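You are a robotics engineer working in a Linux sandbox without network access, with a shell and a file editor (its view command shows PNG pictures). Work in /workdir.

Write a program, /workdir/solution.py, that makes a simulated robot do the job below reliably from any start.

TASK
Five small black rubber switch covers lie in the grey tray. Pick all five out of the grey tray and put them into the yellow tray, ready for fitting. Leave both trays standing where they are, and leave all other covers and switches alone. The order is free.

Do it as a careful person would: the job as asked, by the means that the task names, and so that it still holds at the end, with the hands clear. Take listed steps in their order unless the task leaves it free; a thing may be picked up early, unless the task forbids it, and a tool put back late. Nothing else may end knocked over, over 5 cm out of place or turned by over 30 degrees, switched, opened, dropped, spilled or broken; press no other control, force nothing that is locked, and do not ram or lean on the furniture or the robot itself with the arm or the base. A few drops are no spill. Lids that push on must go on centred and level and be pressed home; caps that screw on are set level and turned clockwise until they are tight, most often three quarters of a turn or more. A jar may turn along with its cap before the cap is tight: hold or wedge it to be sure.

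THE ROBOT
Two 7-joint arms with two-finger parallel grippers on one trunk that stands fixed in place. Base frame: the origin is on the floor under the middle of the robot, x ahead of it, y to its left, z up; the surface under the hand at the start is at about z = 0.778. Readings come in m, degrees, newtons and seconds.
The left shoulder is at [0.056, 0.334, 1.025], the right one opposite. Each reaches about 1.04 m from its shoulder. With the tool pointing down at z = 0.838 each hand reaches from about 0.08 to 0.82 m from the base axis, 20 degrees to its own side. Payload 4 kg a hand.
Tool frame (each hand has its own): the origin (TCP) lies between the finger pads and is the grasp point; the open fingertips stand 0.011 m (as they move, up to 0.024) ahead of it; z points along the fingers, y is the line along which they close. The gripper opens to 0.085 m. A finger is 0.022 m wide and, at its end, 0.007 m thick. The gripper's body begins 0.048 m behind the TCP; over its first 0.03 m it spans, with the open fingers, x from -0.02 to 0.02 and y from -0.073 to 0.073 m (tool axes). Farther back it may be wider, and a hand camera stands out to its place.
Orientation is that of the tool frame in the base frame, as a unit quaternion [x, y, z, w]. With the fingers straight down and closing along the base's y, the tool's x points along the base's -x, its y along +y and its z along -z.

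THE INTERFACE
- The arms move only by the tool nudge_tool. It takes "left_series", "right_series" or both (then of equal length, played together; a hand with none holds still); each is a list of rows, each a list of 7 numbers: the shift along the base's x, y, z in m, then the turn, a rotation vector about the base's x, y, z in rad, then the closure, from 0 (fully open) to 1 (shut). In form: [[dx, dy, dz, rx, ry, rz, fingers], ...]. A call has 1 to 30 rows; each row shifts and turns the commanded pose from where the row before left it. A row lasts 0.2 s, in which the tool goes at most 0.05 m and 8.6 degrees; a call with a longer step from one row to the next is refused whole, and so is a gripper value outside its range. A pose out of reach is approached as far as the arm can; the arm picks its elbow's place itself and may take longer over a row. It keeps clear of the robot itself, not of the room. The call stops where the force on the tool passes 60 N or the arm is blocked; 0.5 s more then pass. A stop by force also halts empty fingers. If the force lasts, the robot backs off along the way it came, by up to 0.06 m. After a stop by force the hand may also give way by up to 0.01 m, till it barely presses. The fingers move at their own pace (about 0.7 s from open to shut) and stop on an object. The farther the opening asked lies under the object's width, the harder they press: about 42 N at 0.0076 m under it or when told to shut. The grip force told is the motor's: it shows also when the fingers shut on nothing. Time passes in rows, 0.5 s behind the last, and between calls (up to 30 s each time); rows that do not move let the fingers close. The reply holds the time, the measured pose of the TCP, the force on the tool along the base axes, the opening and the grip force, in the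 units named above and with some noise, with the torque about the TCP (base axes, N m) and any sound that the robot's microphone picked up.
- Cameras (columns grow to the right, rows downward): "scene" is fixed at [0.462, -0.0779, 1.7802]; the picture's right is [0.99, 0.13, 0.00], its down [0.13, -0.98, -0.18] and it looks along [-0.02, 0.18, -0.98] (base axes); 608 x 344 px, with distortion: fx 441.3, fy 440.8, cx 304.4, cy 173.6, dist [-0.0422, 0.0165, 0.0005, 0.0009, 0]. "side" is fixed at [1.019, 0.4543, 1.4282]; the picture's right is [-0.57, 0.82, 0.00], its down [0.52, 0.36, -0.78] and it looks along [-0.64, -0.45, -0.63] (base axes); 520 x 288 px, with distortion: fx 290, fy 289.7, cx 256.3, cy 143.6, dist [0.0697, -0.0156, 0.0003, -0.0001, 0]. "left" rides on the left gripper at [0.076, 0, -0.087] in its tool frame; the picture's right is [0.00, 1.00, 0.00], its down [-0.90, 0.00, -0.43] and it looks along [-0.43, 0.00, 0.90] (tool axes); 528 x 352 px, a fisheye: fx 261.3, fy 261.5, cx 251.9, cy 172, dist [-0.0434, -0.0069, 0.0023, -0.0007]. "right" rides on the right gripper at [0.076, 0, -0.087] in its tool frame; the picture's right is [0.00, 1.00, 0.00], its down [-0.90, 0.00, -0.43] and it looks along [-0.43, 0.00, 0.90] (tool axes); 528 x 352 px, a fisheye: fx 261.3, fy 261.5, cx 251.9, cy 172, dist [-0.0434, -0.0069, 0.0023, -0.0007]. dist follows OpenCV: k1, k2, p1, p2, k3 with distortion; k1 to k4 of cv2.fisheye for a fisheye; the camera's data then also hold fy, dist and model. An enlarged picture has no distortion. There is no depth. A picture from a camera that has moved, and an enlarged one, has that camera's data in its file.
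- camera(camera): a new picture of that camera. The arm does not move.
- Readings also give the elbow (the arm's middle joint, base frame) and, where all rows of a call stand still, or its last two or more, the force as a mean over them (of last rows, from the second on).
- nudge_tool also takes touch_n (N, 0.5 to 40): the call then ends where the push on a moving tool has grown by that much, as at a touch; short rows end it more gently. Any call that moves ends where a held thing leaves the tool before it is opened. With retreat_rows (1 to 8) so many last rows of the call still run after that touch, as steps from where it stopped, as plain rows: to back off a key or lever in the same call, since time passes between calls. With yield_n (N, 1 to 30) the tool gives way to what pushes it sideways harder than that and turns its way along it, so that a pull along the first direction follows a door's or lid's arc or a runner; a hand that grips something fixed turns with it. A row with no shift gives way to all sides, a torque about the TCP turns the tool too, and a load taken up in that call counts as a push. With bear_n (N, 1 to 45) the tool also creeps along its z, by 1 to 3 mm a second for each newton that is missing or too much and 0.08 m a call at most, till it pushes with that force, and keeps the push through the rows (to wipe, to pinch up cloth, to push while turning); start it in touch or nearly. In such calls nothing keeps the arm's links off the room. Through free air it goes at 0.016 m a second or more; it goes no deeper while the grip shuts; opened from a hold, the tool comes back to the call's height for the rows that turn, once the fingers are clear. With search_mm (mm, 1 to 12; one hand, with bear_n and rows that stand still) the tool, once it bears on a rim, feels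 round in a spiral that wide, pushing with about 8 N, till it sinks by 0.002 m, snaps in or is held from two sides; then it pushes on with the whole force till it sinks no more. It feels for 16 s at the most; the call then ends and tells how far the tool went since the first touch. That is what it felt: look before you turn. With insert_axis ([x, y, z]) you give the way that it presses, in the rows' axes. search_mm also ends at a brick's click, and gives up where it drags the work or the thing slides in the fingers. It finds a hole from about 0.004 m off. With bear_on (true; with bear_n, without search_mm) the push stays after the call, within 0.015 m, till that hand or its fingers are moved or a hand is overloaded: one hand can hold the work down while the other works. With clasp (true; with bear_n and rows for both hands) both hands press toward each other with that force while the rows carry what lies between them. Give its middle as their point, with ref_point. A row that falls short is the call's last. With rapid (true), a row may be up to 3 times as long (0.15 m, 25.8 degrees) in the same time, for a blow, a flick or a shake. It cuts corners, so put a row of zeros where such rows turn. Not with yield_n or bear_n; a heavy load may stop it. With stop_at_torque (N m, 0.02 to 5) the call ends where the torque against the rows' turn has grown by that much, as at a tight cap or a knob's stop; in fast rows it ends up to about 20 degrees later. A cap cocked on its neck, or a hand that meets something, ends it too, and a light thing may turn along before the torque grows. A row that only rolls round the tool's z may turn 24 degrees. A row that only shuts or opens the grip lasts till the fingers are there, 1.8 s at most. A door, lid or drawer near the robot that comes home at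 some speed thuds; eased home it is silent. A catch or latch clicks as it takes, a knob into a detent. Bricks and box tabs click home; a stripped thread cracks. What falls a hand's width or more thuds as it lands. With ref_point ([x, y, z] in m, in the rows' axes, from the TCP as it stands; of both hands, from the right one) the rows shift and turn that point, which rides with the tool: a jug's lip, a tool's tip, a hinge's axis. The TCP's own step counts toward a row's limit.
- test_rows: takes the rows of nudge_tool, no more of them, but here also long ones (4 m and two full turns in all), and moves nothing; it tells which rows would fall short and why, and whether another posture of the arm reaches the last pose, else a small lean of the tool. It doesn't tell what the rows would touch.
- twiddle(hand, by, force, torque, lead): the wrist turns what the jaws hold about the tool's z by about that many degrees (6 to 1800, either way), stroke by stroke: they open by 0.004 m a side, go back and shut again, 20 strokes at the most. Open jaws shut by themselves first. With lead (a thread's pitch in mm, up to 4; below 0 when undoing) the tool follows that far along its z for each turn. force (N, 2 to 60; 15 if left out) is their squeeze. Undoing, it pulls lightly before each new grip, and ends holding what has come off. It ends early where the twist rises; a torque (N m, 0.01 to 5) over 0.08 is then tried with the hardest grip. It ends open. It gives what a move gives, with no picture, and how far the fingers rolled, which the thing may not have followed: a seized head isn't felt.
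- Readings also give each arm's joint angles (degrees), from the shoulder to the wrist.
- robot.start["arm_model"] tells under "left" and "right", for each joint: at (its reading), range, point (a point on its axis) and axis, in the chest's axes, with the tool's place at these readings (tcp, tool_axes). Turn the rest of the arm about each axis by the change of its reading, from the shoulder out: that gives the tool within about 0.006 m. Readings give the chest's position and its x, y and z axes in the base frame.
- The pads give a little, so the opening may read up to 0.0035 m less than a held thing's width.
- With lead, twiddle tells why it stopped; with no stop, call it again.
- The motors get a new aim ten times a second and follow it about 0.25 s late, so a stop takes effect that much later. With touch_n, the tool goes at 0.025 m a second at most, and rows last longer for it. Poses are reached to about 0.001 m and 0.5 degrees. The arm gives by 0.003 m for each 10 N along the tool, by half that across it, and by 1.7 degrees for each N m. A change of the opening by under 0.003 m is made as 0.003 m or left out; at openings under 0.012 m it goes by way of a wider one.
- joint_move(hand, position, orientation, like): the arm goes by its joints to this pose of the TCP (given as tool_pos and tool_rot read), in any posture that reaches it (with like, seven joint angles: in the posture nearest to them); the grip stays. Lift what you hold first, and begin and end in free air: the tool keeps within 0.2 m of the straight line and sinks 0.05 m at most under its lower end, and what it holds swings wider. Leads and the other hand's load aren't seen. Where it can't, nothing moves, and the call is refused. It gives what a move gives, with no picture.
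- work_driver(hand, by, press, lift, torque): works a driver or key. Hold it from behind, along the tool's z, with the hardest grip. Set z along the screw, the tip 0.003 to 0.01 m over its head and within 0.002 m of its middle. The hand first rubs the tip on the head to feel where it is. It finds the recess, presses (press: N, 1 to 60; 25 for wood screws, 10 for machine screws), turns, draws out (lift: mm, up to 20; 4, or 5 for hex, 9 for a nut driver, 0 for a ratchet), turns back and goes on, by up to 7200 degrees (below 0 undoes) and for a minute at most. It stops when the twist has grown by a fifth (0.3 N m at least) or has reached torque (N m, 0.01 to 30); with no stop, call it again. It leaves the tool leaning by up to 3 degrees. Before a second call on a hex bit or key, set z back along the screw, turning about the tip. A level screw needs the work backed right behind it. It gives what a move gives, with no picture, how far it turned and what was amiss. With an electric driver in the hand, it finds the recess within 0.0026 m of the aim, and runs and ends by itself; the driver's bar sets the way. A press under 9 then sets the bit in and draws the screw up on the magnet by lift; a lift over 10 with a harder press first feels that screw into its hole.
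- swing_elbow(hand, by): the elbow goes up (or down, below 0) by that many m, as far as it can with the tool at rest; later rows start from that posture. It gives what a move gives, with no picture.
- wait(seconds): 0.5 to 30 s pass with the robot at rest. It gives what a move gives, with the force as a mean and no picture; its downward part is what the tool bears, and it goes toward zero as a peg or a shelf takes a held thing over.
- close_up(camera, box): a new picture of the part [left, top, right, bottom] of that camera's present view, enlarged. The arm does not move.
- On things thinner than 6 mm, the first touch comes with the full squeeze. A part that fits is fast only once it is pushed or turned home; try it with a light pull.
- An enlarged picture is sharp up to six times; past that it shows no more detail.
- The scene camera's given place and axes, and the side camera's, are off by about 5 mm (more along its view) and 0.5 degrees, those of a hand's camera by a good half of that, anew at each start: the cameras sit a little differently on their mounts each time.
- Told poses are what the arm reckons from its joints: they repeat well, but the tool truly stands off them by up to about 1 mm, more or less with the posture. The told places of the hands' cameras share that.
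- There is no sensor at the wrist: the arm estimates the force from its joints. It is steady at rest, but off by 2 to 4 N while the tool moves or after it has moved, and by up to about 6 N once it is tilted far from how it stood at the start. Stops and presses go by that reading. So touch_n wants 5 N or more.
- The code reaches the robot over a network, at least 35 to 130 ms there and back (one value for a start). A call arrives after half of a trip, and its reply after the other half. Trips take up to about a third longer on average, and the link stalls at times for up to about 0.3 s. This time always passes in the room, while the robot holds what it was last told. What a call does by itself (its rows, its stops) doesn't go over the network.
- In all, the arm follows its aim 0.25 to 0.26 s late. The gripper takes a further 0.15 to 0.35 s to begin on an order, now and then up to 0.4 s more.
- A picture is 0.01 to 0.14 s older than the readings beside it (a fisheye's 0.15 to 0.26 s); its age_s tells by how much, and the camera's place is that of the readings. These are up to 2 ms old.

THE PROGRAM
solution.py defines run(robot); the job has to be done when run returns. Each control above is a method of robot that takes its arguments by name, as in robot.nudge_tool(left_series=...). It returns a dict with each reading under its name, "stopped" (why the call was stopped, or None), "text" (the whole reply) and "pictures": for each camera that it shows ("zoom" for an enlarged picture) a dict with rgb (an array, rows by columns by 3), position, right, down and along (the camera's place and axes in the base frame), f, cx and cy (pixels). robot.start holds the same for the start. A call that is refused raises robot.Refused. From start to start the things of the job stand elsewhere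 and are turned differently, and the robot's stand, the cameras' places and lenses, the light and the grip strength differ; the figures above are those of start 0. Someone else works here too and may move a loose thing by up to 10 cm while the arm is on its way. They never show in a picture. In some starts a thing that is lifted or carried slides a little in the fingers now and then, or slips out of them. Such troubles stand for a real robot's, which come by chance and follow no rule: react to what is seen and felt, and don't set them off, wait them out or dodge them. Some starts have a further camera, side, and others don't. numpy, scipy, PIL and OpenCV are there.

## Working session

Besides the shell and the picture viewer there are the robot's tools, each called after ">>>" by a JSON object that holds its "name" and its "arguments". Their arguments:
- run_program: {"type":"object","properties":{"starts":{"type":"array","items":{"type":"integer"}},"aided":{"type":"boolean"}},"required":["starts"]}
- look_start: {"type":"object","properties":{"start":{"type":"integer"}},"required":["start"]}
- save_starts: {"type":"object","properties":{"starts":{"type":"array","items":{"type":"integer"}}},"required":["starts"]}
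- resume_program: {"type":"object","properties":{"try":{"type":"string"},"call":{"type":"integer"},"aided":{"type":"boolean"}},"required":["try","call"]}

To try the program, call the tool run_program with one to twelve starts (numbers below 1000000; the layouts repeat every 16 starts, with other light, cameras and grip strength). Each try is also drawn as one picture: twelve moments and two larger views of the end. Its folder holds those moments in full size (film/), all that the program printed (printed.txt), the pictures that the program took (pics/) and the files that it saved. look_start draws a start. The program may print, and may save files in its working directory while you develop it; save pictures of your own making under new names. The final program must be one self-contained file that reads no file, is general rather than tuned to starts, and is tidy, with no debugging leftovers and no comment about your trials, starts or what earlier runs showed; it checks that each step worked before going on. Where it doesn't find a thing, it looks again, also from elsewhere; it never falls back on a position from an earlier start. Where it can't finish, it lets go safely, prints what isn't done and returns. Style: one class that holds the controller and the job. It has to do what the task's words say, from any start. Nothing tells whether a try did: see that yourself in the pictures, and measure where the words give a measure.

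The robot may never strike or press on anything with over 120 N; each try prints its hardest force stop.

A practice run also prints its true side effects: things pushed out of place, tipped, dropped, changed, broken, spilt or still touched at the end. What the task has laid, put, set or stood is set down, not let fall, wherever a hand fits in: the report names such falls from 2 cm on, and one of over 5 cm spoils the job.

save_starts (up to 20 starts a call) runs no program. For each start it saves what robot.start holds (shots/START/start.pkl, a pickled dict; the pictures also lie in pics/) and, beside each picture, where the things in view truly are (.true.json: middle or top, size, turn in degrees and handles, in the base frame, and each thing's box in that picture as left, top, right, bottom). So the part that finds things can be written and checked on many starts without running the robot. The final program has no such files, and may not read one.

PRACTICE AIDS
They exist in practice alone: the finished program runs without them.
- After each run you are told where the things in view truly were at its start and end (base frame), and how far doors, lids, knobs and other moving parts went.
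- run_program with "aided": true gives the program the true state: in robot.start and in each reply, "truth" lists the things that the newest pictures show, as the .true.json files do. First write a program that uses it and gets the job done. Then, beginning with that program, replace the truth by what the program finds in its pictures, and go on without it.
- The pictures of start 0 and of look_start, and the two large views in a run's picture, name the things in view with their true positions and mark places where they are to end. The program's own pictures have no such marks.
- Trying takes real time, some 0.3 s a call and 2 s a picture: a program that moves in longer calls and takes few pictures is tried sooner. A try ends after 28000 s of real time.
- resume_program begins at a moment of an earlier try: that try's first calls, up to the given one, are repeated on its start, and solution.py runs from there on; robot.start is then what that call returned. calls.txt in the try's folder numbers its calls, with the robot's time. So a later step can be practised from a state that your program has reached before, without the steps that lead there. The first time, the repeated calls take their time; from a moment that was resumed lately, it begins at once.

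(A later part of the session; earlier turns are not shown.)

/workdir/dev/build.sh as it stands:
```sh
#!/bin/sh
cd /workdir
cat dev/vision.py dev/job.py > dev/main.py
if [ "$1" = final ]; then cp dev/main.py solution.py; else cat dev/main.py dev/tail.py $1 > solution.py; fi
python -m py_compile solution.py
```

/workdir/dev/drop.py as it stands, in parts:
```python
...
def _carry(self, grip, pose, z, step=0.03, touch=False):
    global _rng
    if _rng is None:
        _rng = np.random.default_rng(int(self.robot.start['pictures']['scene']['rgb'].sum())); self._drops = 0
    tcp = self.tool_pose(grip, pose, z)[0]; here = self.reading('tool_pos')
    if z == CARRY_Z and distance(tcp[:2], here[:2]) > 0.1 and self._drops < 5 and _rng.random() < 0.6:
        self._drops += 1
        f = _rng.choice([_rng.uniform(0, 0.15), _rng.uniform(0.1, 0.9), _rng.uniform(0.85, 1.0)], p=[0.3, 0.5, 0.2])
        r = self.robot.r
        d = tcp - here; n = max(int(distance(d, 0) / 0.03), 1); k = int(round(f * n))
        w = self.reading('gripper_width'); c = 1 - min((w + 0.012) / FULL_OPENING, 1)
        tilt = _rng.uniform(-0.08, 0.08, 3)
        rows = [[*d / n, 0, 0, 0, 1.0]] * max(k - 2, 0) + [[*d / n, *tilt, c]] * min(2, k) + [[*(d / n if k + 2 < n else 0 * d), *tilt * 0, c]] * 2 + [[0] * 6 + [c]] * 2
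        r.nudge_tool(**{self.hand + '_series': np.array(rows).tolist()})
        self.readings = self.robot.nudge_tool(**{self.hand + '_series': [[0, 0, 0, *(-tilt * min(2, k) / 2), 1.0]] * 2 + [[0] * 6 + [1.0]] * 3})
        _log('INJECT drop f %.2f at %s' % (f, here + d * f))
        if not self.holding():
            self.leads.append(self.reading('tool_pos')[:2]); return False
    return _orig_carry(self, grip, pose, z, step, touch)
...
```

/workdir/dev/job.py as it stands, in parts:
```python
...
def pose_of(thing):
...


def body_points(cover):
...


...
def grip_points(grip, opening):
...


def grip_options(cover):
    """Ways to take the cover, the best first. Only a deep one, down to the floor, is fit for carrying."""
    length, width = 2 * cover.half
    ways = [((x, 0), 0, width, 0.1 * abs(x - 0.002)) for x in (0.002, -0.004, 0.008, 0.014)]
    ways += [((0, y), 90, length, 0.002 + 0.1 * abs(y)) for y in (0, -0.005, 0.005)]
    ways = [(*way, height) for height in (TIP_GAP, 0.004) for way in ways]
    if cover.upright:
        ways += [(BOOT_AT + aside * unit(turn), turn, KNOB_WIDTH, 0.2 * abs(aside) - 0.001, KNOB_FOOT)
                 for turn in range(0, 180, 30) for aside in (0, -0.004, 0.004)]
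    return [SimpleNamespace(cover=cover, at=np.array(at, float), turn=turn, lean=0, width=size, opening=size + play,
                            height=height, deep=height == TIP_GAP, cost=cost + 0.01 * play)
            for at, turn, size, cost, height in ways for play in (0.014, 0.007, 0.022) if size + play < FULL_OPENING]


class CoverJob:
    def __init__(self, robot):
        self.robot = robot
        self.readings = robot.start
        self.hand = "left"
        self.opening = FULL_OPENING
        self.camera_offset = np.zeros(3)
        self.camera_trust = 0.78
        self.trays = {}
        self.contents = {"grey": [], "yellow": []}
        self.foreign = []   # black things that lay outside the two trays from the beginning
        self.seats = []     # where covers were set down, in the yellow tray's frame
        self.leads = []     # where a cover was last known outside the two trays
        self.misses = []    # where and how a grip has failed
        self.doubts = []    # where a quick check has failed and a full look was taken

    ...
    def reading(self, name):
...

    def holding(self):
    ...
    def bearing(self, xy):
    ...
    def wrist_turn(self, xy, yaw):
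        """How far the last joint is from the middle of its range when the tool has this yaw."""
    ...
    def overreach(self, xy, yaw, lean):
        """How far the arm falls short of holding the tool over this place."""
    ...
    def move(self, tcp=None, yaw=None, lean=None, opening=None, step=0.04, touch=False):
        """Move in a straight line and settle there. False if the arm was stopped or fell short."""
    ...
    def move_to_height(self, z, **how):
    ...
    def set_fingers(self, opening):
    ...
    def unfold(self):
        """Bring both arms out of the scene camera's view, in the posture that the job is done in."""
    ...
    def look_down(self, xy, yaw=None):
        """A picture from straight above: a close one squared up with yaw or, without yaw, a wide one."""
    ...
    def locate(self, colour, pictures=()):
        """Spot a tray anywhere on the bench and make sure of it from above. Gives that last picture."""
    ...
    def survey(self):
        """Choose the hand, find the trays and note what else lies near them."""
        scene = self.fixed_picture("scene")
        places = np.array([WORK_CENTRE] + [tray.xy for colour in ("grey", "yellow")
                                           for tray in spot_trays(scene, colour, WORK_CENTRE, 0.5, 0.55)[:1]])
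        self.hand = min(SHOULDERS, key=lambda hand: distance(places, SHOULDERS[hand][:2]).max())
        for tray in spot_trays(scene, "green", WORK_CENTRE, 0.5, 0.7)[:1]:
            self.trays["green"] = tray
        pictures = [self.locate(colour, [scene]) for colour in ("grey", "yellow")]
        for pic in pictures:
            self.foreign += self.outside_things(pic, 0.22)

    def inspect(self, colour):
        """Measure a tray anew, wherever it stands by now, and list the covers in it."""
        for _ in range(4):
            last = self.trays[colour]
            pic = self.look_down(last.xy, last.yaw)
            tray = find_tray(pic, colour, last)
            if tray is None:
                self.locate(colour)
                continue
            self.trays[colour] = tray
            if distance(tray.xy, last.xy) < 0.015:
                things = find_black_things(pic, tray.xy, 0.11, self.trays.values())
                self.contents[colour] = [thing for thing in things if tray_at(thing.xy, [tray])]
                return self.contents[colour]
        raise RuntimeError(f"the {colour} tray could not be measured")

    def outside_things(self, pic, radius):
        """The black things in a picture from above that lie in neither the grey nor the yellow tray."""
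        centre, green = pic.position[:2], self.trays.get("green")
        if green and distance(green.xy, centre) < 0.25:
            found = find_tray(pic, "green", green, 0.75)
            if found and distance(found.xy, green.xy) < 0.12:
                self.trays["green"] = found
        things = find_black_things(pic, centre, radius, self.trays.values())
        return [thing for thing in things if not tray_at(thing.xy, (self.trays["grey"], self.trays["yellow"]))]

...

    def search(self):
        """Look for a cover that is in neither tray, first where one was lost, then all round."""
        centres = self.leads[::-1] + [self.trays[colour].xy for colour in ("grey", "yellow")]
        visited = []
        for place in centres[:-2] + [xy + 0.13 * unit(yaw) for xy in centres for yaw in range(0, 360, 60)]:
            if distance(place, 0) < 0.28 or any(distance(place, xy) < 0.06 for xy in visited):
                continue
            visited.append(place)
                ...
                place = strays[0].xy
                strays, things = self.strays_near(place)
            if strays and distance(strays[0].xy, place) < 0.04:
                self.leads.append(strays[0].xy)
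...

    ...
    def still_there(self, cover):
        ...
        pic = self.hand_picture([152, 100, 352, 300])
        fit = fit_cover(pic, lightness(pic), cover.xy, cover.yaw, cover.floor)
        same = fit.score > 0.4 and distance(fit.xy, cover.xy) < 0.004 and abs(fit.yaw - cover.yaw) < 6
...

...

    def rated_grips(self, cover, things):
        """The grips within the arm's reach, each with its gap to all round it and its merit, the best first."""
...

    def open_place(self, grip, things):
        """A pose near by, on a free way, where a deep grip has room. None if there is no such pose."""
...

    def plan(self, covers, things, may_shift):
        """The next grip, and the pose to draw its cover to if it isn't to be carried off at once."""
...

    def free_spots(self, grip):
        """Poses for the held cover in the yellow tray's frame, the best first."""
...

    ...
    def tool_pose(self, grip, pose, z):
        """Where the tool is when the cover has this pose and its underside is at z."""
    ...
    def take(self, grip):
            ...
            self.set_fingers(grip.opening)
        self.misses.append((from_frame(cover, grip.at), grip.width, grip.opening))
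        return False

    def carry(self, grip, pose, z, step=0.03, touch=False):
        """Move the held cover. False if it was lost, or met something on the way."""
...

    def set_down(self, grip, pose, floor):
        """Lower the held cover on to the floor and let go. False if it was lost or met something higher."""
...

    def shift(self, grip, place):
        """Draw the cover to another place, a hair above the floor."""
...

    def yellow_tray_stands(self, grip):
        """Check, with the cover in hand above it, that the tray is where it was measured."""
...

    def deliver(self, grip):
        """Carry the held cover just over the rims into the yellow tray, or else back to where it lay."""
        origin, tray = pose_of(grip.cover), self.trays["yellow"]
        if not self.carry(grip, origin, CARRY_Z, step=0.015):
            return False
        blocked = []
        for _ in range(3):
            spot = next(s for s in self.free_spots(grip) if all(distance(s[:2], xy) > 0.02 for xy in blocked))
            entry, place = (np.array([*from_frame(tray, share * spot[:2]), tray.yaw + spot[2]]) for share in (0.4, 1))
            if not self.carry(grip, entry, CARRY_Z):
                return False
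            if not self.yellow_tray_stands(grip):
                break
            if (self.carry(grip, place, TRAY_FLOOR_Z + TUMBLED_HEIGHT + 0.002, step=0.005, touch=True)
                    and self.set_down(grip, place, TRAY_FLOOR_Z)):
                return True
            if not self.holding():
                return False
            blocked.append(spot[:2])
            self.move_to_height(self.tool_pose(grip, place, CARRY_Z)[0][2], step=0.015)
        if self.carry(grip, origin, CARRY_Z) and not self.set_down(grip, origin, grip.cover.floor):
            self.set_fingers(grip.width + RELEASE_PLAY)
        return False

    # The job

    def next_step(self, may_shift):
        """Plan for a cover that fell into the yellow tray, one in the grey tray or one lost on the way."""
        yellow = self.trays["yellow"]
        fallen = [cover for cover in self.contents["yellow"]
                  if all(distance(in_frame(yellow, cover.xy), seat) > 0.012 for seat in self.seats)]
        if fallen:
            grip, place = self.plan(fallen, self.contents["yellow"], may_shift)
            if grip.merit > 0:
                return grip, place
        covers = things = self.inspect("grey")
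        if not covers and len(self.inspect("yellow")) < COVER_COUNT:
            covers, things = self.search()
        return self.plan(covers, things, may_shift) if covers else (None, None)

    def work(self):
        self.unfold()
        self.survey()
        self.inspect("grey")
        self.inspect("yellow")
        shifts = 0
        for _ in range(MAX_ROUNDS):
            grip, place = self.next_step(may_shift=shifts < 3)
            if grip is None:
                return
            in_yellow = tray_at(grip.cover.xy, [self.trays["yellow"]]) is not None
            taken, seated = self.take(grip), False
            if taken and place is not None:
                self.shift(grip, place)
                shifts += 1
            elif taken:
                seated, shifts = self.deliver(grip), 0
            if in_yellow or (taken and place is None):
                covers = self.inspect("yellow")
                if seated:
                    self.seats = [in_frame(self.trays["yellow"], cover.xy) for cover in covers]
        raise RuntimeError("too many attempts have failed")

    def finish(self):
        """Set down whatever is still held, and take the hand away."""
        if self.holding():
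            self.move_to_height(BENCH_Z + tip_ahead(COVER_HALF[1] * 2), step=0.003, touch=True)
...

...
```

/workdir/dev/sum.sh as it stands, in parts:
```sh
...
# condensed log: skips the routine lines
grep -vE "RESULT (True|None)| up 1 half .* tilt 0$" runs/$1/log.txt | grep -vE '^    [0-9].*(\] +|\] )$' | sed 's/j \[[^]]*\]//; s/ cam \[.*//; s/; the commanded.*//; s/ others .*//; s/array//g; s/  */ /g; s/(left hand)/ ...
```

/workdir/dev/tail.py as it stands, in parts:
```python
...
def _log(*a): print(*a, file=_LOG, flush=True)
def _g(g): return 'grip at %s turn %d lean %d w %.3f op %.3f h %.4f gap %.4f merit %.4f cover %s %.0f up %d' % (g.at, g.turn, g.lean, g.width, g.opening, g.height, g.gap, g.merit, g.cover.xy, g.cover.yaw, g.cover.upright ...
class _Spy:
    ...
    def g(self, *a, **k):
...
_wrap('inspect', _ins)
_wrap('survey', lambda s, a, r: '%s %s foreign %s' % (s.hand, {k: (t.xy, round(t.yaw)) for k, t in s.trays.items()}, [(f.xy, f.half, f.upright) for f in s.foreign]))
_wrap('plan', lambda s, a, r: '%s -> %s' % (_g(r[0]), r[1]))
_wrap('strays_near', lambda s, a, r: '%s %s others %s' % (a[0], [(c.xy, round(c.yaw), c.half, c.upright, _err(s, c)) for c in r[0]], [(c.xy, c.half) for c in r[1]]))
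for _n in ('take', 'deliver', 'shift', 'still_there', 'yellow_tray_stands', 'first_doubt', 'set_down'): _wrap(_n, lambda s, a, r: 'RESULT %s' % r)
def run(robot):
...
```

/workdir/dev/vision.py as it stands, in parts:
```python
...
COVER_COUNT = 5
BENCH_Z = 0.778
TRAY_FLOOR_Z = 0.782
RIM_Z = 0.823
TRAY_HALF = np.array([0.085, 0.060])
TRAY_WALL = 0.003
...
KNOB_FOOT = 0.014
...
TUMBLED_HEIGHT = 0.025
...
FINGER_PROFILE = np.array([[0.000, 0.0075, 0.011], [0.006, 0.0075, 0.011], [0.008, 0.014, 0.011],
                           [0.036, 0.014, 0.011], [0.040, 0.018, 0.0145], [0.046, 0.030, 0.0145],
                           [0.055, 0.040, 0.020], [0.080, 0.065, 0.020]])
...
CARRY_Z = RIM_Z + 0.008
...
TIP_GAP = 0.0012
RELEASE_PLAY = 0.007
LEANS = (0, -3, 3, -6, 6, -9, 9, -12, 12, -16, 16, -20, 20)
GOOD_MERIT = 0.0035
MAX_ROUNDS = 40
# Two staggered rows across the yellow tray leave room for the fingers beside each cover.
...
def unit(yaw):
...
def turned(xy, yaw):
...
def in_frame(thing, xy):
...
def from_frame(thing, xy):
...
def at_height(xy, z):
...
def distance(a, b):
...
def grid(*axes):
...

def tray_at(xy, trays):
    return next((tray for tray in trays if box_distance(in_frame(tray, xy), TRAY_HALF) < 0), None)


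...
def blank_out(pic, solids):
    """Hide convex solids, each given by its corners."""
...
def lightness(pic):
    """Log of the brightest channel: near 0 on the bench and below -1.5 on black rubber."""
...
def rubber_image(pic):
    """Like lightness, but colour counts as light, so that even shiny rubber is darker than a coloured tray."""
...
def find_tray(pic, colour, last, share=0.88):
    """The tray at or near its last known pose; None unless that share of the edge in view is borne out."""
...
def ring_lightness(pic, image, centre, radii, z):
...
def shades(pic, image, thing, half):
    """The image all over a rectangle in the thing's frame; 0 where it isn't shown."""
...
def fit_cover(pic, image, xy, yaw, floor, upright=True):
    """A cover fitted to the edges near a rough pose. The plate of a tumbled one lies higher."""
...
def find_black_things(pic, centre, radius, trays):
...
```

```bash
cd /workdir; python - <<'EOF'
v=open('dev/vision.py').read()
v=v.replace("RELEASE_PLAY = 0.007\n","RELEASE_PLAY = 0.007\nRAKE_OPENING = 0.027\nSAG = 0.025\n")
v=v.replace('''def tray_at(xy, trays):''','''def tray_solid(tray):
    corners = grid(*[(-half, half) for half in TRAY_HALF], (BENCH_Z, RIM_Z))
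    return at_height(from_frame(tray, corners[:, :2]), corners[:, 2])


def tray_at(xy, trays):''')
open('dev/vision.py','w').write(v)

j=open('dev/job.py').read()
def rep(a,b):
    global j
    assert j.count(a)==1,(j.count(a),a)
    j=j.replace(a,b)
def between(a,b,new):
    global j
    i=j.index(a); k=j.index(b,i); j=j[:i]+new+j[k:]
rep("for x in (0.002, -0.004, 0.008, 0.014)]","for x in (0.002, -0.004, 0.008, 0.014, -0.014)]")
rep('''class CoverJob:''','''def rake_options(cover, tray):
    """Ways to put one finger down between the cover and a wall of the tray, and the other beyond that wall."""
    inside = tray_at(cover.xy, [tray]) is not None
    body = from_frame(cover, body_points(cover)[:, :2])
    for side in (0, 90, 180, 270):
        depth, length = np.roll(TRAY_HALF, side // 90)
        for along in np.linspace(-1, 1, 21) * (length - 0.022):
            wall = SimpleNamespace(xy=from_frame(tray, turned(np.array([depth - TRAY_WALL * inside, along]), side)),
                                   yaw=tray.yaw + side + 180 * inside)
            ahead, aside = in_frame(wall, body).T
            gap = ahead[np.abs(aside) < 0.008].min(initial=1)
            if -0.008 < gap < 0.018:
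                yield SimpleNamespace(cover=cover, at=in_frame(cover, wall.xy - RAKE_OPENING / 2 * unit(wall.yaw)),
                                      turn=wall.yaw + 90 - cover.yaw, width=RAKE_OPENING, opening=RAKE_OPENING,
                                      height=TIP_GAP, away=unit(wall.yaw),
                                      merit=min(gap, 0.009) - 0.1 * abs(aside.mean()))


class CoverJob:''')
between("        self.foreign = []","        self.seats","        self.first_views = []  # pictures of what lay round the two trays before anything was touched\n")
rep("        self.seats = []     #","        self.seats = []        #")
rep("        self.leads = []     #","        self.leads = []        #")
rep("        self.misses = []    #","        self.misses = []       #")
rep("        self.doubts = []    #","        self.doubts = []       #")
between('''        pictures = [self.locate(colour''','''    def inspect''','''        self.first_views = [scene] + [self.locate(colour, [scene]) for colour in ("grey", "yellow")]
        for pic in self.first_views:
            blank_out(pic, [tray_solid(self.trays[colour]) for colour in ("grey", "yellow")])

''')
between("    def outside_things","    def search",'''    def is_stray(self, pic, thing):
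        """Whether a black thing is shaped like a cover, lies on the bench and wasn't there from the beginning."""
        earlier = [shades(view, rubber_image(view), thing, [0.02, 0.014]) for view in self.first_views]
        return (0.015 < thing.half[0] < 0.032 and thing.half[1] < 0.018
                and ring_lightness(pic, lightness(pic), thing.xy, [0.035], BENCH_Z) > -0.8
                and all(np.mean(shade < -1.0) < 0.1 for shade in earlier))

    def strays_near(self, xy):
        """The covers of the job that lie loose round a place, the nearest first, and all black things there."""
        pic, green = self.look_down(xy, self.bearing(xy)), self.trays.get("green")
        if green and distance(green.xy, xy) < 0.25:
            found = find_tray(pic, "green", green, 0.75)
            if found and distance(found.xy, green.xy) < 0.12:
                self.trays["green"] = found
        things = [thing for thing in find_black_things(pic, pic.position[:2], 0.12, self.trays.values())
                  if not tray_at(thing.xy, (self.trays["grey"], self.trays["yellow"]))]
        strays = [thing for thing in things if self.is_stray(pic, thing)]
        return sorted(strays, key=lambda stray: distance(stray.xy, xy)), things

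''')
rep("if strays and distance(strays[0].xy, place) < 0.04:","if strays and distance(strays[0].xy, place) < 0.02:")
rep("fit = fit_cover(pic, lightness(pic),","fit = fit_cover(pic, rubber_image(pic),")
between("    def rated_grips","    def open_place",'''    def within_reach(self, grips):
        """Those of the grips that the arm can take, each turned and leant to suit it."""
        for grip in grips:
            xy, yaw = from_frame(grip.cover, grip.at), grip.cover.yaw
            if abs(self.wrist_turn(xy, yaw + grip.turn)) > 90:
                grip.turn += 180
            grip.lean = next((lean for lean in LEANS if not self.overreach(xy, yaw + grip.turn, lean)), None)
            if grip.lean is not None:
                if grip.height < KNOB_FOOT:
                    grip.height += FINGER_PROFILE[0, 2] * np.sin(np.radians(abs(grip.lean)))
                yield grip

    def note_miss(self, grip):
        self.misses.append((from_frame(grip.cover, grip.at), grip.width, grip.opening))

    def miss_cost(self, grip):
        xy = from_frame(grip.cover, grip.at)
        return 0.005 * sum(distance(place, xy) < 0.008 and abs(width - grip.width) < 0.008
                           and opening > grip.opening - 0.003 for place, width, opening in self.misses)

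    def rated_grips(self, cover, things):
        """The grips that have room between the walls and things, the best first."""
        grips = []
        for grip in self.within_reach(grip_options(cover)):
            gap = self.gap(pose_of(cover)[None], grip_points(grip, grip.opening), cover, things)[0]
            grip.merit = min(gap, 0.006) - grip.cost - 0.0003 * abs(grip.lean) * grip.deep - self.miss_cost(grip)
            if gap > -0.001:
                grips.append(grip)
        return sorted(grips, key=lambda grip: -grip.merit)

''')
between("    def plan(","    def free_spots",'''    def plan(self, covers, things, may_shift, may_dare):
        """The next step as (action, grip, place): the surest one that brings any of the covers on.

        Without may_dare, None is given rather than a step that might leave a cover worse off.
        """
        rated = [grips for grips in (self.rated_grips(cover, things) for cover in covers) if grips]
        every = sorted(itertools.chain(*rated), key=lambda grip: -grip.merit - 0.002 * grip.deep)
        for grip in every:
            if grip.deep and grip.merit > GOOD_MERIT:
                return "carry", grip, None
        for grip in sorted((grips[0] for grips in rated if may_shift), key=lambda grip: -grip.merit):
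            place = self.open_place(grip, things) if grip.merit > -0.002 else None
            if place is not None:
                return "shift", grip, place
        if not may_dare:
            return None
        rakes = list(self.within_reach(rake for cover in covers for tray in self.trays.values()
                                       for rake in rake_options(cover, tray)))
        if rakes and not (every and every[0].merit > 0):
            return "rake", max(rakes, key=lambda rake: rake.merit - self.miss_cost(rake)), None
        if not every:
            raise RuntimeError("a cover lies where the fingers can't get at it")
        return "carry", every[0], None

''')
rep('''        self.misses.append((from_frame(cover, grip.at), grip.width, grip.opening))
        return False''','''        self.note_miss(grip)
        return False''')
between("    def set_down","    def shift",'''    def set_down(self, grip, pose, floor, sag):
        """Lower the held cover on to the floor and let go. False if it was lost or met something higher."""
        if not self.carry(grip, pose, floor + sag + 0.009, step=0.005, touch=True):
            return False
        self.move(*self.tool_pose(grip, pose, floor), step=0.002, touch=True)
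        self.set_fingers(grip.width + RELEASE_PLAY)
        return True

''')
rep('''    def yellow_tray_stands''','''    def rake(self, grip):
        """Feel down along the wall with one open finger and sweep the cover away from it, stroke by stroke."""
        def pose(off_wall, height):
            return self.tool_pose(grip, pose_of(grip.cover) + [*off_wall * grip.away, 0], grip.cover.floor + height)

        self.note_miss(grip)
        if not (self.move(*pose(0.004, RIM_Z + 0.015 - grip.cover.floor), RAKE_OPENING)
                and self.move(*pose(0.004, TUMBLED_HEIGHT + 0.002), step=0.005, touch=True)):
            return
        self.move(*pose(-0.001, TUMBLED_HEIGHT + 0.002), step=0.003)
        for off_wall in (-0.001, 0.005, 0.011):
            met = not self.move(*pose(off_wall, 0), step=0.003, touch=True)
            z = self.reading("tool_pos")[2] + 0.0015 * met
            if met:
                self.move_to_height(z)
            self.move(at_height(pose(off_wall + 0.006, 0)[0][:2], z), step=0.003, touch=True)

    def yellow_tray_stands''')
between("    def deliver","    # The job",'''    def deliver(self, grip):
        """Carry the held cover just over the rims into the yellow tray, or else back to where it lay."""
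        origin, tray = pose_of(grip.cover), self.trays["yellow"]
        if not self.carry(grip, origin, CARRY_Z, step=0.015):
            return False
        # A cover that isn't held flat by its plate may hang lower than the fingertips.
        flat = grip.deep and grip.cover.upright and abs(self.reading("gripper_width") - grip.width) < 0.003
        sag = 0 if flat else SAG
        if sag and not self.carry(grip, origin, CARRY_Z + sag, step=0.015):
            return False
        blocked = []
        for _ in range(3):
            spot = next(s for s in self.free_spots(grip) if all(distance(s[:2], xy) > 0.02 for xy in blocked))
            entry, place = (np.array([*from_frame(tray, share * spot[:2]), tray.yaw + spot[2]]) for share in (0.4, 1))
            if not self.carry(grip, entry, CARRY_Z + sag):
                return False
            if not self.yellow_tray_stands(grip):
                break
            if (self.carry(grip, place, TRAY_FLOOR_Z + TUMBLED_HEIGHT + 0.002 + sag, step=0.005, touch=True)
                    and self.set_down(grip, place, TRAY_FLOOR_Z, sag)):
                return True
            if not self.holding():
                return False
            blocked.append(spot[:2])
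            self.move_to_height(self.tool_pose(grip, place, CARRY_Z + sag)[0][2], step=0.015)
        if self.carry(grip, origin, CARRY_Z + sag) and not self.set_down(grip, origin, grip.cover.floor, sag):
            self.set_fingers(grip.width + RELEASE_PLAY)
        return False

''')
between("    def next_step","    def finish",'''    def next_step(self, may_shift):
        """Plan for a cover that fell into the yellow tray, one in the grey tray or one lost on the way."""
        yellow = self.trays["yellow"]
        fallen = [cover for cover in self.contents["yellow"]
                  if all(distance(in_frame(yellow, cover.xy), seat) > 0.018 for seat in self.seats)]
        step = self.plan(fallen, self.contents["yellow"], may_shift, may_dare=False)
        if step:
            return step
        covers = things = self.inspect("grey")
        if not covers and len(self.inspect("yellow")) < COVER_COUNT:
            covers, things = self.search()
        return self.plan(covers, things, may_shift, may_dare=True) if covers else None

    def work(self):
        self.unfold()
        self.survey()
        self.inspect("grey")
        self.inspect("yellow")
        shifts = 0
        for _ in range(MAX_ROUNDS):
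            step = self.next_step(may_shift=shifts < 3)
            if step is None:
                return
            action, grip, place = step
            touches_yellow, seated = tray_at(grip.cover.xy, [self.trays["yellow"]]), False
            if action == "rake":
                self.rake(grip)
                shifts = 0
            elif self.take(grip):
                if action == "shift":
                    self.shift(grip, place)
                    shifts += 1
                else:
                    touches_yellow, seated, shifts = True, self.deliver(grip), 0
            if touches_yellow:
                covers = self.inspect("yellow")
                if seated:
                    self.seats = [in_frame(self.trays["yellow"], cover.xy) for cover in covers]
        raise RuntimeError("too many attempts have failed")

''')
open('dev/job.py','w').write(j)

t=open('dev/tail.py').read()
t=t.replace("h %.4f gap %.4f merit","h %.4f merit").replace("g.height, g.gap, g.merit","g.height, g.merit")
t=t.replace("'%s %s foreign %s' % (s.hand, {k: (t.xy, round(t.yaw)) for k, t in s.trays.items()}, [(f.xy, f.half, f.upright) for f in s.foreign])","'%s %s' % (s.hand, {k: (t.xy, round(t.yaw)) for k, t in s.trays.items()})")
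t=t.replace("lambda s, a, r: '%s -> %s' % (_g(r[0]), r[1]))","lambda s, a, r: '%s %s -> %s' % (r[0], _g(r[1]), r[2]) if r else 'RESULT None')")
t=t.replace("'shift', 'still_there'","'shift', 'rake', 'still_there'")
open('dev/tail.py','w').write(t)
d=open('dev/drop.py').read()
d=d.replace("if z == CARRY_Z and","if z >= CARRY_Z and")
open('dev/drop.py','w').write(d)
EOF
dev/build.sh; echo ok; grep -n "inspect grey\|inspect yellow" runs/012_start23/log.txt | head -30 | cut -c1-80; sed -n 190,198p runs/012_start23/calls.txt | cut -c1-150
```

```text
ok
7:9 inspect grey [0.7008 0.078 ] 44.8 score 0.84 cam [-1.4  0.2  1. ] 0.93
14:11 inspect yellow [0.448  0.0728] 34.6 score 0.97 cam [-1.4  0.2  1. ] 0.93
16:13 inspect grey [0.7005 0.0785] 44.6 score 0.84 cam [-1.4  0.2  1. ] 0.93
39:27 inspect yellow [0.448  0.0728] 34.6 score 0.96 cam [-1.4  0.2  1. ] 0.93
42:29 inspect grey [0.7013 0.0775] 44.6 score 0.83 cam [-1.4  0.2  1. ] 0.93
60:40 inspect grey [0.701  0.0783] 44.8 score 0.83 cam [-1.4  0.2  1. ] 0.93
77:49 inspect yellow [0.448  0.0728] 34.6 score 0.96 cam [-1.4  0.2  1. ] 0.93
80:51 inspect grey [0.7015 0.0775] 44.8 score 0.83 cam [-1.4  0.2  1. ] 0.93
97:60 inspect yellow [0.448  0.0728] 34.6 score 0.96 cam [-1.4  0.2  1. ] 0.93
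100:62 inspect grey [0.7015 0.0772] 44.8 score 0.84 cam [-1.4  0.2  1. ] 0.93
118:73 inspect grey [0.7018 0.0775] 44.6 score 0.79 cam [-1.4  0.2  1. ] 0.93
135:82 inspect yellow [0.448  0.0728] 34.6 score 0.96 cam [-1.4  0.2  1. ] 0.93
155:96 inspect yellow [0.448 0.073] 34.6 score 0.96 cam [-1.4  0.2  1. ] 0.93
159:98 inspect grey [0.702 0.077] 44.6 score 0.83 cam [-1.4  0.2  1. ] 0.93
170:104 inspect grey [0.7023 0.0765] 44.6 score 0.82 cam [-1.4  0.2  1. ] 0.93
187:115 inspect grey [0.7033 0.077 ] 44.5 score 0.83 cam [-1.4  0.2  1. ] 0.93
203:124 inspect yellow [0.4478 0.0728] 34.6 score 0.96 cam [-1.4  0.2  1. ] 0.93
220:135 inspect yellow [0.4488 0.0735] 34.6 score 0.96 cam [-1.4  0.2  1. ] 0.93
241:149 inspect yellow [0.4493 0.073 ] 34.5 score 0.96 cam [-1.4  0.2  1. ] 0.93
246:151 inspect grey [0.7035 0.077 ] 44.3 score 0.82 cam [-1.4  0.2  1. ] 0.93
262:162 inspect grey [0.7038 0.0772] 44.1 score 0.81 cam [-1.4  0.2  1. ] 0.93
282:176 inspect yellow [0.4493 0.073 ] 34.5 score 0.96 cam [-1.4  0.2  1. ] 0.93
288:178 inspect grey [0.7035 0.0777] 44.0 score 0.82 cam [-1.4  0.2  1. ] 0.93
297:184 inspect grey [0.7042 0.0775] 44.0 score 0.81 cam [-1.4  0.2  1. ] 0.93
306:190 inspect grey [0.705 0.077] 44.0 score 0.81 cam [-1.4  0.2  1. ] 0.93
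314:194 inspect grey [0.7047 0.0767] 44.0 score 0.81 cam [-1.4  0.2  1. ] 0.93
323:200 inspect grey [0.7055 0.0765] 44.0 score 0.81 cam [-1.4  0.2  1. ] 0.93
332:206 inspect grey [0.706 0.076] 44.0 score 0.81 cam [-1.4  0.2  1. ] 0.93
341:212 inspect grey [0.7062 0.0762] 44.2 score 0.81 cam [-1.4  0.2  1. ] 0.93
350:218 inspect grey [0.707  0.0762] 44.0 score 0.81 cam [-1.4  0.2  1. ] 0.93
190 353.2 s close_up
191 355.1 s nudge_tool
192 356.3 s nudge_tool
193 357.9 s nudge_tool
194 358.0 s close_up
195 360.3 s nudge_tool
196 360.4 s close_up
197 362.1 s nudge_tool
198 362.1 s close_up
```

>>> {"name": "resume_program", "arguments": {"try": "012_start23", "call": 194, "aided": true}}

```text
start 23: the program ran to its end; ended at 559 s after 113 calls; force stops 0; side effects: none; picture: runs/015_start23/film.png
truly, at the start (base frame, m): new rubber cover middle [0.691, 0.068, 0.79], turned -133.0 degrees; yellow rework tray middle [0.448, 0.073, 0.8], turned 35.0 degrees; new rubber cover middle [0.706, 0.121, 0.79], turned -135.0 degrees; new rubber cover middle [0.647, 0.055, 0.79], turned -133.0 degrees; new rubber cover middle [0.743, 0.084, 0.79], turned -135.0 degrees; new rubber cover middle [0.684, 0.013, 0.79], turned -135.0 degrees; parts scale tare button middle [0.597, -0.349, 0.799], slid to -0.0 (shut 0.0, open 0.002); green OK tray middle [0.682, -0.138, 0.802], turned -135.0 degrees; cover's boot middle [0.694, 0.023, 0.8], slid to 0.0 (shut 0.0, open 0.004); parts scale middle [0.697, -0.371, 0.789], turned -135.0 degrees; tester's air valve middle [0.85, -0.221, 0.968], turned to 90.0 degrees (shut 0.0, open 90.0)
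truly, at the end (base frame, m): new rubber cover middle [0.4, 0.072, 0.79], turned 125.0 degrees; yellow rework tray middle [0.45, 0.073, 0.8], turned 35.0 degrees; new rubber cover middle [0.434, 0.095, 0.79], turned 124.0 degrees; new rubber cover middle [0.447, 0.039, 0.79], turned 124.0 degrees; new rubber cover middle [0.483, 0.062, 0.79], turned 125.0 degrees; new rubber cover middle [0.468, 0.12, 0.79], turned 125.0 degrees; parts scale tare button middle [0.597, -0.349, 0.799], slid to -0.0 (shut 0.0, open 0.002)
truly, parts that move: parts scale tare button slides from 0 (shut) to 2 (open) mm: -0 at the start, -0 to -0 on the way, -0 at the end; cover's boot slides from 0 (shut) to 4 (open) mm: 0 at the start, 0 to 4.2 on the way, 0.1 at the end; tester's air valve turns from 0 (shut) to 90 (open) degrees: 90 at the start, 90 to 90 on the way, 90 at the end
Done: all 5 covers lie in the yellow tray.
calls 113 time 559.0 leads 0 misses 3 doubts 0
```

```bash
cd /workdir; cut -c1-175 runs/015_start23/log.txt | sed 's/j \[[^]]*\]//; s/the force on the tool changed.*/TOUCH/' | sed -n 1,140p | grep -v "up 1 half.*tilt 0$"
```

```text
    1  359.3 [0.3501, -0.4502, 1.1002] F [0.7, -1.4, 2.3] w 0.0851  
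    2  362.2 [0.3498, 0.4494, 1.1002] F [0.7, 1.1, -0.5] w 0.0851  
    4 survey 367.4 [0.5116, 0.0261, 1.0169] F [-0.7, 1.9, -0.8] w 0.0851  
    6 survey 370.3 [0.4054, 0.2593, 1.017] F [0.1, 1.8, -0.1] w 0.0851  
    8 survey 374.1 [0.4229, -0.163, 1.0172] F [-0.2, 2.2, -0.9] w 0.0851  
    10 survey 377.6 [0.6708, 0.1002, 1.0175] F [-0.2, 1.0, -0.6] w 0.0851  
    12 survey 380.8 [0.4274, 0.0929, 1.0161] F [-0.1, 1.5, -1.4] w 0.0851  
13 survey left {'green': (array([ 0.698, -0.14 ]), 45), 'grey': (array([0.707, 0.078]), 44), 'yellow': (array([0.4507, 0.0733]), 34)}
    14 inspect 383.6 [0.6677, 0.1183, 0.9223] F [-1.2, 1.6, 0.1] w 0.0851  
15 inspect grey [0.705 0.077] 44.0 score 0.82 cam [-1.4  0.2  1. ] 0.93
      [-0.0419  0.0491] 162 up 0 half [0.025 0.011] sc 0.68 err [-1.2  0.3] dyaw -1 tilt 107
    16 inspect 386.9 [0.4186, 0.1203, 0.9225] F [-0.9, 1.7, -0.1] w 0.0851  
17 inspect yellow [0.449 0.073] 34.5 score 0.96 cam [-1.4  0.2  1. ] 0.93
17 plan carry grip at [0.002 0.   ] turn 0 lean 0 w 0.022 op 0.036 h 0.0012 merit 0.0059 cover [0.448  0.0385] 124 up 1 -> None
    18 take 389.6 [0.4469, 0.0396, 0.8609] F [-0.9, 1.6, -0.2] w 0.0363  
19 still_there RESULT True
    20 take 393.0 [0.4469, 0.0406, 0.8069] F [-1.3, 1.0, 0.4] w 0.0363  
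    21 take 394.8 [0.447, 0.0405, 0.8071] F [-1.1, 1.0, 0.5] w 0.0223  
21 take RESULT True
    22 deliver 396.6 [0.4466, 0.0406, 0.8565] F [-1.3, 1.5, -0.8] w 0.0223  
    23 deliver 397.9 [0.4473, 0.061, 0.8561] F [-0.7, 2.2, -0.6] w 0.0223  
24 yellow_tray_stands RESULT True
    25 deliver 400.5 [0.4463, 0.0402, 0.8343] F [-0.8, 1.4, 0.5] w 0.0223  
    26 set_down 402.3 [0.4455, 0.0404, 0.817] F [0.4, 1.2, 0.7] w 0.0223  
    27 set_down 404.3 [0.446, 0.0402, 0.8071] F [-0.5, 1.4, 0.7] w 0.0223  
    28 set_down 405.9 [0.4459, 0.0404, 0.8068] F [0.0, 1.0, -0.8] w 0.0297  
28 set_down RESULT True
28 deliver RESULT True
    29 inspect 407.6 [0.4459, 0.0408, 0.8614] F [-0.7, 0.3, -0.4] w 0.0297  
    30 inspect 409.2 [0.4168, 0.1195, 0.9216] F [-1.4, 1.5, -0.7] w 0.0849  
31 inspect yellow [0.4495 0.0733] 34.5 score 0.96 cam [-1.4  0.2  1. ] 0.93
31 plan RESULT None
    32 inspect 412.4 [0.6659, 0.1174, 0.922] F [-3.1, 2.2, -1.8] w 0.0849  
33 inspect grey [0.705  0.0772] 44.0 score 0.82 cam [-1.4  0.2  1. ] 0.93
      [-0.0419  0.0491] 161 up 0 half [0.025 0.011] sc 0.67 err [-1.2  0.5] dyaw -2 tilt 107
33 plan rake grip at [-0.021  -0.0295] turn 378 lean 0 w 0.027 op 0.027 h 0.0012 merit 0.0005 cover [0.6408 0.0835] 206 up 0 -> None
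    34 rake 416.9 [0.6506, 0.116, 0.8641] F [-0.2, 1.8, 0.3] w 0.0271  
    35 rake 419.3 [0.6505, 0.1158, 0.834] F [-0.4, 0.9, 1.3] w 0.0271  
    36 rake 420.7 [0.6463, 0.1201, 0.8343] F [-0.9, -0.1, 0.0] w 0.0271  
    37 rake 423.1 [0.6466, 0.12, 0.8169] F [0.1, 2.1, 1.6] w 0.0271  ['stopped in row 9 (left hand): TOUCH
    38 rake 424.3 [0.6459, 0.1204, 0.8185] F [-1.0, 2.0, -0.4] w 0.0271  
    39 rake 425.9 [0.6506, 0.1155, 0.8176] F [-1.6, 1.1, 0.8] w 0.0271  
    40 rake 427.7 [0.6506, 0.1155, 0.8071] F [0.2, 1.9, 0.3] w 0.0271  
    41 rake 429.1 [0.6543, 0.1113, 0.8077] F [-1.2, 0.5, 0.2] w 0.0271  
    42 rake 430.4 [0.6552, 0.1114, 0.8067] F [-1.6, 1.6, 0.0] w 0.0271  
    43 rake 431.8 [0.6584, 0.1071, 0.8067] F [-1.0, 1.4, 0.0] w 0.0271  
43 rake RESULT None
43 plan RESULT None
    44 inspect 433.4 [0.659, 0.1071, 0.8608] F [-0.7, 1.1, -0.2] w 0.0271  
    45 inspect 437.0 [0.6646, 0.1176, 0.9227] F [0.1, 1.2, -1.1] w 0.0851  
46 inspect grey [0.7033 0.0762] 44.4 score 0.82 cam [-1.4  0.2  1. ] 0.93
      [-0.0445  0.0476] 152 up 0 half [0.025 0.011] sc 0.61 err [-1.9  1.1] dyaw -2 tilt 98
46 plan rake grip at [-0.0116 -0.0324] turn 388 lean 0 w 0.027 op 0.027 h 0.0012 merit 0.0042 cover [0.6381 0.0791] 196 up 0 -> None
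    47 rake 441.4 [0.6446, 0.111, 0.8625] F [-1.6, 0.2, -0.4] w 0.0269  
    48 rake 443.6 [0.6433, 0.1107, 0.8333] F [-0.2, 1.4, -0.2] w 0.0269  
    49 rake 445.0 [0.6391, 0.1141, 0.834] F [0.8, 0.8, -0.4] w 0.0269  
    50 rake 447.9 [0.6407, 0.1138, 0.8122] F [-0.4, 1.3, 0.8] w 0.0269  ['stopped in row 11 (left hand): TOUCH
    51 rake 449.1 [0.6405, 0.1137, 0.814] F [0.2, 0.9, -0.3] w 0.0269  
    52 rake 450.5 [0.6446, 0.1099, 0.8142] F [-0.4, 1.1, 0.9] w 0.0269  
    53 rake 451.7 [0.6448, 0.1097, 0.8139] F [-1.3, 1.1, 0.8] w 0.0269  ['stopped in row 3 (left hand): TOUCH
    54 rake 452.9 [0.6446, 0.1096, 0.8148] F [-1.3, 0.8, -0.7] w 0.0269  
    55 rake 454.4 [0.6475, 0.1056, 0.8152] F [-1.1, 2.7, -0.8] w 0.0269  
    56 rake 455.8 [0.6493, 0.106, 0.813] F [-0.5, 1.9, -1.7] w 0.0269  ['stopped in row 4 (left hand): TOUCH
    57 rake 457.0 [0.6496, 0.1055, 0.815] F [-0.7, 0.9, -1.5] w 0.0269  
    58 rake 458.4 [0.6526, 0.102, 0.8142] F [-0.8, 1.3, -0.5] w 0.0269  
58 rake RESULT None
58 plan RESULT None
    59 inspect 460.0 [0.6521, 0.1018, 0.8609] F [0.0, 0.4, 0.0] w 0.0269  
    60 inspect 463.6 [0.6644, 0.1164, 0.9225] F [-0.3, 1.6, -0.1] w 0.0851  
61 inspect grey [0.705  0.0702] 45.2 score 0.82 cam [-1.4  0.2  1. ] 0.93
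      [-0.0476  0.0405] 144 up 0 half [0.025 0.011] sc 0.52 err [-0.2 -1. ] dyaw -7 tilt 121
61 plan rake grip at [0.0373 0.0301] turn 305 lean 0 w 0.027 op 0.027 h 0.0012 merit 0.0088 cover [0.6428 0.065 ] 189 up 0 -> None
    62 rake 466.1 [0.6132, 0.0315, 0.8628] F [-0.6, 1.1, -0.4] w 0.0271  
    63 rake 468.3 [0.6135, 0.0319, 0.8343] F [-0.2, 1.3, 0.1] w 0.0271  
    64 rake 469.7 [0.6107, 0.0285, 0.8332] F [0.2, 1.9, 0.1] w 0.0271  
    65 rake 472.5 [0.6095, 0.0288, 0.8074] F [-1.2, 0.4, 0.4] w 0.0271  
    66 rake 474.1 [0.6144, 0.033, 0.808] F [-0.9, 0.9, 0.2] w 0.0271  
    67 rake 475.4 [0.6143, 0.0327, 0.8069] F [-1.0, 0.9, 0.3] w 0.0271  
    68 rake 477.0 [0.6185, 0.0365, 0.8071] F [-0.1, 0.5, -0.2] w 0.0271  
    69 rake 478.2 [0.6182, 0.0372, 0.8064] F [-0.2, 1.0, -0.8] w 0.0271  
    70 rake 479.8 [0.6228, 0.0414, 0.8068] F [-0.7, 0.8, 1.0] w 0.0271  
70 rake RESULT None
70 plan RESULT None
    71 inspect 481.4 [0.623, 0.0418, 0.861] F [0.1, 1.7, -1.6] w 0.0271  
    72 inspect 483.0 [0.6653, 0.1102, 0.923] F [-0.4, 2.3, 0.7] w 0.0851  
73 inspect grey [0.7068 0.0725] 44.2 score 0.82 cam [-1.4  0.2  1. ] 0.93
      [-0.038   0.0354] 299 up 0 half [0.025 0.011] sc 0.51 err [ 1.9 -0.6] dyaw 168 tilt 121
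73 plan shift grip at [0.014 0.   ] turn 180 lean 0 w 0.022 op 0.036 h 0.0040 merit 0.0047 cover [0.6549 0.0714] 343 up 0 -> [  0.6649   0.0614 343.125 ]
    74 take 486.0 [0.6681, 0.0672, 0.8598] F [-1.0, 1.8, -0.1] w 0.0363  
74 still_there RESULT True
    75 take 489.0 [0.6677, 0.0669, 0.8097] F [-1.6, 0.7, 1.6] w 0.0363  
    76 take 490.8 [0.6678, 0.0669, 0.8101] F [-1.2, 0.9, 2.1] w 0.0161  ['heard: click, click']
76 take RESULT True
    77 shift 492.0 [0.6686, 0.0675, 0.8128] F [-1.3, 0.9, 0.1] w 0.0161  
    78 shift 493.6 [0.6777, 0.0575, 0.8129] F [-0.5, 2.7, 0.2] w 0.0161  
    79 shift 495.1 [0.6787, 0.0569, 0.8113] F [-0.3, 1.8, 0.0] w 0.0161  
    80 shift 496.7 [0.6787, 0.057, 0.8114] F [-0.4, 1.8, 0.1] w 0.0297  
80 shift RESULT None
80 plan RESULT None
    81 inspect 498.3 [0.6788, 0.0569, 0.8603] F [-1.0, 1.2, 0.1] w 0.0297  
    82 inspect 500.3 [0.6672, 0.1133, 0.9229] F [-1.1, 1.5, -0.7] w 0.0851  
83 inspect grey [0.7065 0.072 ] 44.0 score 0.82 cam [-1.4  0.2  1. ] 0.93
      [-0.0363  0.0324] 142 up 0 half [0.025 0.011] sc 0.69 err [-2.1  0.1] dyaw -0 tilt 161
83 plan shift grip at [-0.014  0.   ] turn 0 lean 0 w 0.022 op 0.029 h 0.0040 merit 0.0018 cover [0.6579 0.0701] 186 up 0 -> [  0.6729   0.0551 186.5   ]
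    84 take 503.9 [0.6716, 0.0716, 0.8608] F [-1.1, 0.5, 0.0] w 0.0283  
84 still_there RESULT True
    85 take 507.1 [0.6726, 0.0711, 0.8106] F [0.8, 1.2, 0.2] w 0.0283  
    86 take 508.9 [0.6726, 0.0712, 0.8107] F [0.8, 1.3, 0.3] w 0.0223  
86 take RESULT True
    87 shift 510.1 [0.6714, 0.0721, 0.8127] F [0.5, 1.2, -0.1] w 0.0223  
    88 shift 512.1 [0.6868, 0.0571, 0.8132] F [-2.1, 1.0, 0.2] w 0.0223  
    89 shift 513.5 [0.6871, 0.0561, 0.8105] F [-0.2, 1.2, 1.1] w 0.0223  
    90 shift 515.1 [0.6871, 0.0561, 0.8105] F [-0.4, 1.1, 0.4] w 0.0288  
90 shift RESULT None
90 plan RESULT None
    91 inspect 516.8 [0.6865, 0.0561, 0.8606] F [0.6, 1.7, -0.7] w 0.0288  
    92 inspect 519.4 [0.6672, 0.113, 0.9225] F [-0.8, 1.2, -0.7] w 0.0849  
93 inspect grey [0.7068 0.0725] 44.0 score 0.83 cam [-1.4  0.2  1. ] 0.93
      [-0.0363  0.0114] 140 up 0 half [0.025 0.011] sc 0.75 err [-1.2  0.5] dyaw -3 tilt 161
93 plan carry grip at [0.002 0.   ] turn 0 lean 0 w 0.022 op 0.036 h 0.0012 merit 0.0059 cover [0.6728 0.0555] 184 up 0 -> None
    94 take 522.6 [0.6713, 0.0554, 0.8605] F [-0.1, 2.6, 1.2] w 0.0361  
94 still_there RESULT True
    95 take 525.8 [0.671, 0.0557, 0.8079] F [-0.5, 2.0, 0.4] w 0.0361  
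    96 take 527.6 [0.6711, 0.0557, 0.8082] F [-0.4, 1.9, 0.7] w 0.0228  
96 take RESULT True
    97 deliver 529.4 [0.6708, 0.0552, 0.8567] F [-0.2, 1.9, 0.4] w 0.0228  
    98 deliver 530.9 [0.6704, 0.0554, 0.8805] F [-1.2, 1.3, -0.3] w 0.0228  
    99 deliver 533.6 [0.4615, 0.0705, 0.8816] F [0.5, 1.0, -0.4] w 0.0228  
100 yellow_tray_stands RESULT True
    101 deliver 536.4 [0.4815, 0.0641, 0.8595] F [-0.6, 1.5, 0.2] w 0.0228  
    102 set_down 538.2 [0.4813, 0.0646, 0.8406] F [0.2, 0.4, 0.7] w 0.0228  
    103 set_down 542.6 [0.4813, 0.0644, 0.8081] F [0.7, 2.5, 2.9] w 0.0228  
```

>>> {"name": "resume_program", "arguments": {"try": "012_start20", "call": 355, "aided": true}}

```text
start 20: the program ran to its end; ended at 827 s after 147 calls; force stops 0; side effects: counting tray was pushed out of place; picture: runs/016_start20/film.png
truly, at the start (base frame, m): new rubber cover middle [0.691, 0.068, 0.79], turned -133.0 degrees; yellow rework tray middle [0.447, -0.124, 0.8], turned 47.0 degrees; new rubber cover middle [0.706, 0.12, 0.79], turned -135.0 degrees; new rubber cover middle [0.647, 0.055, 0.79], turned -133.0 degrees; new rubber cover middle [0.743, 0.084, 0.79], turned -135.0 degrees; new rubber cover middle [0.684, 0.013, 0.79], turned -135.0 degrees; parts scale tare button middle [0.597, -0.349, 0.799], slid to -0.0 (shut 0.0, open 0.002); green OK tray middle [0.682, -0.138, 0.802], turned -135.0 degrees; tester's air valve middle [0.85, -0.221, 0.968], turned to 90.0 degrees (shut 0.0, open 90.0); parts scale middle [0.697, -0.371, 0.789], turned -135.0 degrees; cover's boot middle [0.656, 0.065, 0.8], slid to 0.0 (shut 0.0, open 0.004); count reset button middle [0.905, -0.177, 0.968], slid to -0.0 (shut 0.0, open 0.004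); cover's boot middle [0.716, 0.13, 0.8], slid to 0.0 (shut 0.0, open 0.004); grey counting tray middle [0.7, 0.078, 0.8], turned -135.0 degrees; cover's boot middle [0.752, 0.093, 0.8], slid to 0.0 (shut 0.0, open 0.004)
truly, at the end (base frame, m): new rubber cover middle [0.454, -0.158, 0.79], turned -44.0 degrees; yellow rework tray middle [0.447, -0.124, 0.8], turned 47.0 degrees; new rubber cover middle [0.455, -0.074, 0.79], turned 137.0 degrees; new rubber cover middle [0.427, -0.106, 0.79], turned 137.0 degrees; new rubber cover middle [0.399, -0.137, 0.79], turned 137.0 degrees; new rubber cover middle [0.481, -0.128, 0.792], turned 140.0 degrees; parts scale tare button middle [0.597, -0.349, 0.799], slid to -0.0 (shut 0.0, open 0.002); cover's boot middle [0.409, -0.147, 0.8], slid to 0.0 (shut 0.0, open 0.004); cover's boot middle [0.444, -0.148, 0.8], slid to 0.0 (shut 0.0, open 0.004)
truly, parts that move: parts scale tare button slides from 0 (shut) to 2 (open) mm: -0 at the start, -0 to -0 on the way, -0 at the end; tester's air valve turns from 0 (shut) to 90 (open) degrees: 90 at the start, 90 to 90 on the way, 90 at the end; cover's boot slides from 0 (shut) to 4 (open) mm: 0 at the start, 0 to 4.2 on the way, 0 at the end; count reset button slides from 0 (shut) to 4 (open) mm: -0 at the start, -0 to -0 on the way, -0 at the end
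Done: all 5 covers lie in the yellow tray.
calls 147 time 826.9 leads 0 misses 12 doubts 0
```

>>> {"name": "resume_program", "arguments": {"try": "012_start25", "call": 237, "aided": true}}

```text
start 25: the program ran to its end; ended at 737 s after 163 calls; force stops 0; side effects: new rubber cover was let fall 4 cm into its place; picture: runs/017_start25/film.png
truly, at the start (base frame, m): new rubber cover middle [0.726, 0.103, 0.79], turned -133.0 degrees; yellow rework tray middle [0.386, 0.006, 0.8], turned -139.0 degrees; new rubber cover middle [0.741, 0.156, 0.79], turned -135.0 degrees; new rubber cover middle [0.682, 0.091, 0.79], turned -133.0 degrees; new rubber cover middle [0.778, 0.119, 0.79], turned -135.0 degrees; new rubber cover middle [0.72, 0.048, 0.79], turned -135.0 degrees; green OK tray middle [0.718, -0.103, 0.802], turned -135.0 degrees; parts scale tare button middle [0.632, -0.314, 0.799], slid to -0.0 (shut 0.0, open 0.002); cover's boot middle [0.692, 0.101, 0.8], slid to 0.0 (shut 0.0, open 0.004); cover's boot middle [0.729, 0.058, 0.8], slid to 0.0 (shut 0.0, open 0.004)
truly, at the end (base frame, m): new rubber cover middle [0.39, -0.029, 0.79], turned -50.0 degrees; yellow rework tray middle [0.388, 0.004, 0.8], turned -140.0 degrees; new rubber cover middle [0.402, 0.052, 0.79], turned 130.0 degrees; new rubber cover middle [0.371, 0.026, 0.79], turned -51.0 degrees; new rubber cover middle [0.339, -0.001, 0.79], turned 130.0 degrees; new rubber cover middle [0.62, 0.058, 0.786], turned -69.0 degrees; parts scale tare button middle [0.632, -0.314, 0.799], slid to -0.0 (shut 0.0, open 0.002)
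truly, parts that move: parts scale tare button slides from 0 (shut) to 2 (open) mm: -0 at the start, -0 to -0 on the way, -0 at the end; cover's boot slides from 0 (shut) to 4 (open) mm: 0 at the start, 0 to 4.2 on the way, 0.1 at the end; tester's air valve turns from 0 (shut) to 90 (open) degrees: 90 at the start, 90 to 90 on the way, 90 at the end; count reset button slides from 0 (shut) to 4 (open) mm: -0 at the start, -0 to -0 on the way, -0 at the end; start button slides from 0 (shut) to 4 (open) mm: -0 at the start, -0 to -0 on the way, -0 at the end; tester's power switch turns from 0 (shut) to 90 (open) degrees: 90 at the start, 90 to 90 on the way, 90 at the end
Not done: only 4 of 5 covers were seen in the yellow tray.
calls 163 time 736.6 leads 0 misses 8 doubts 0
```

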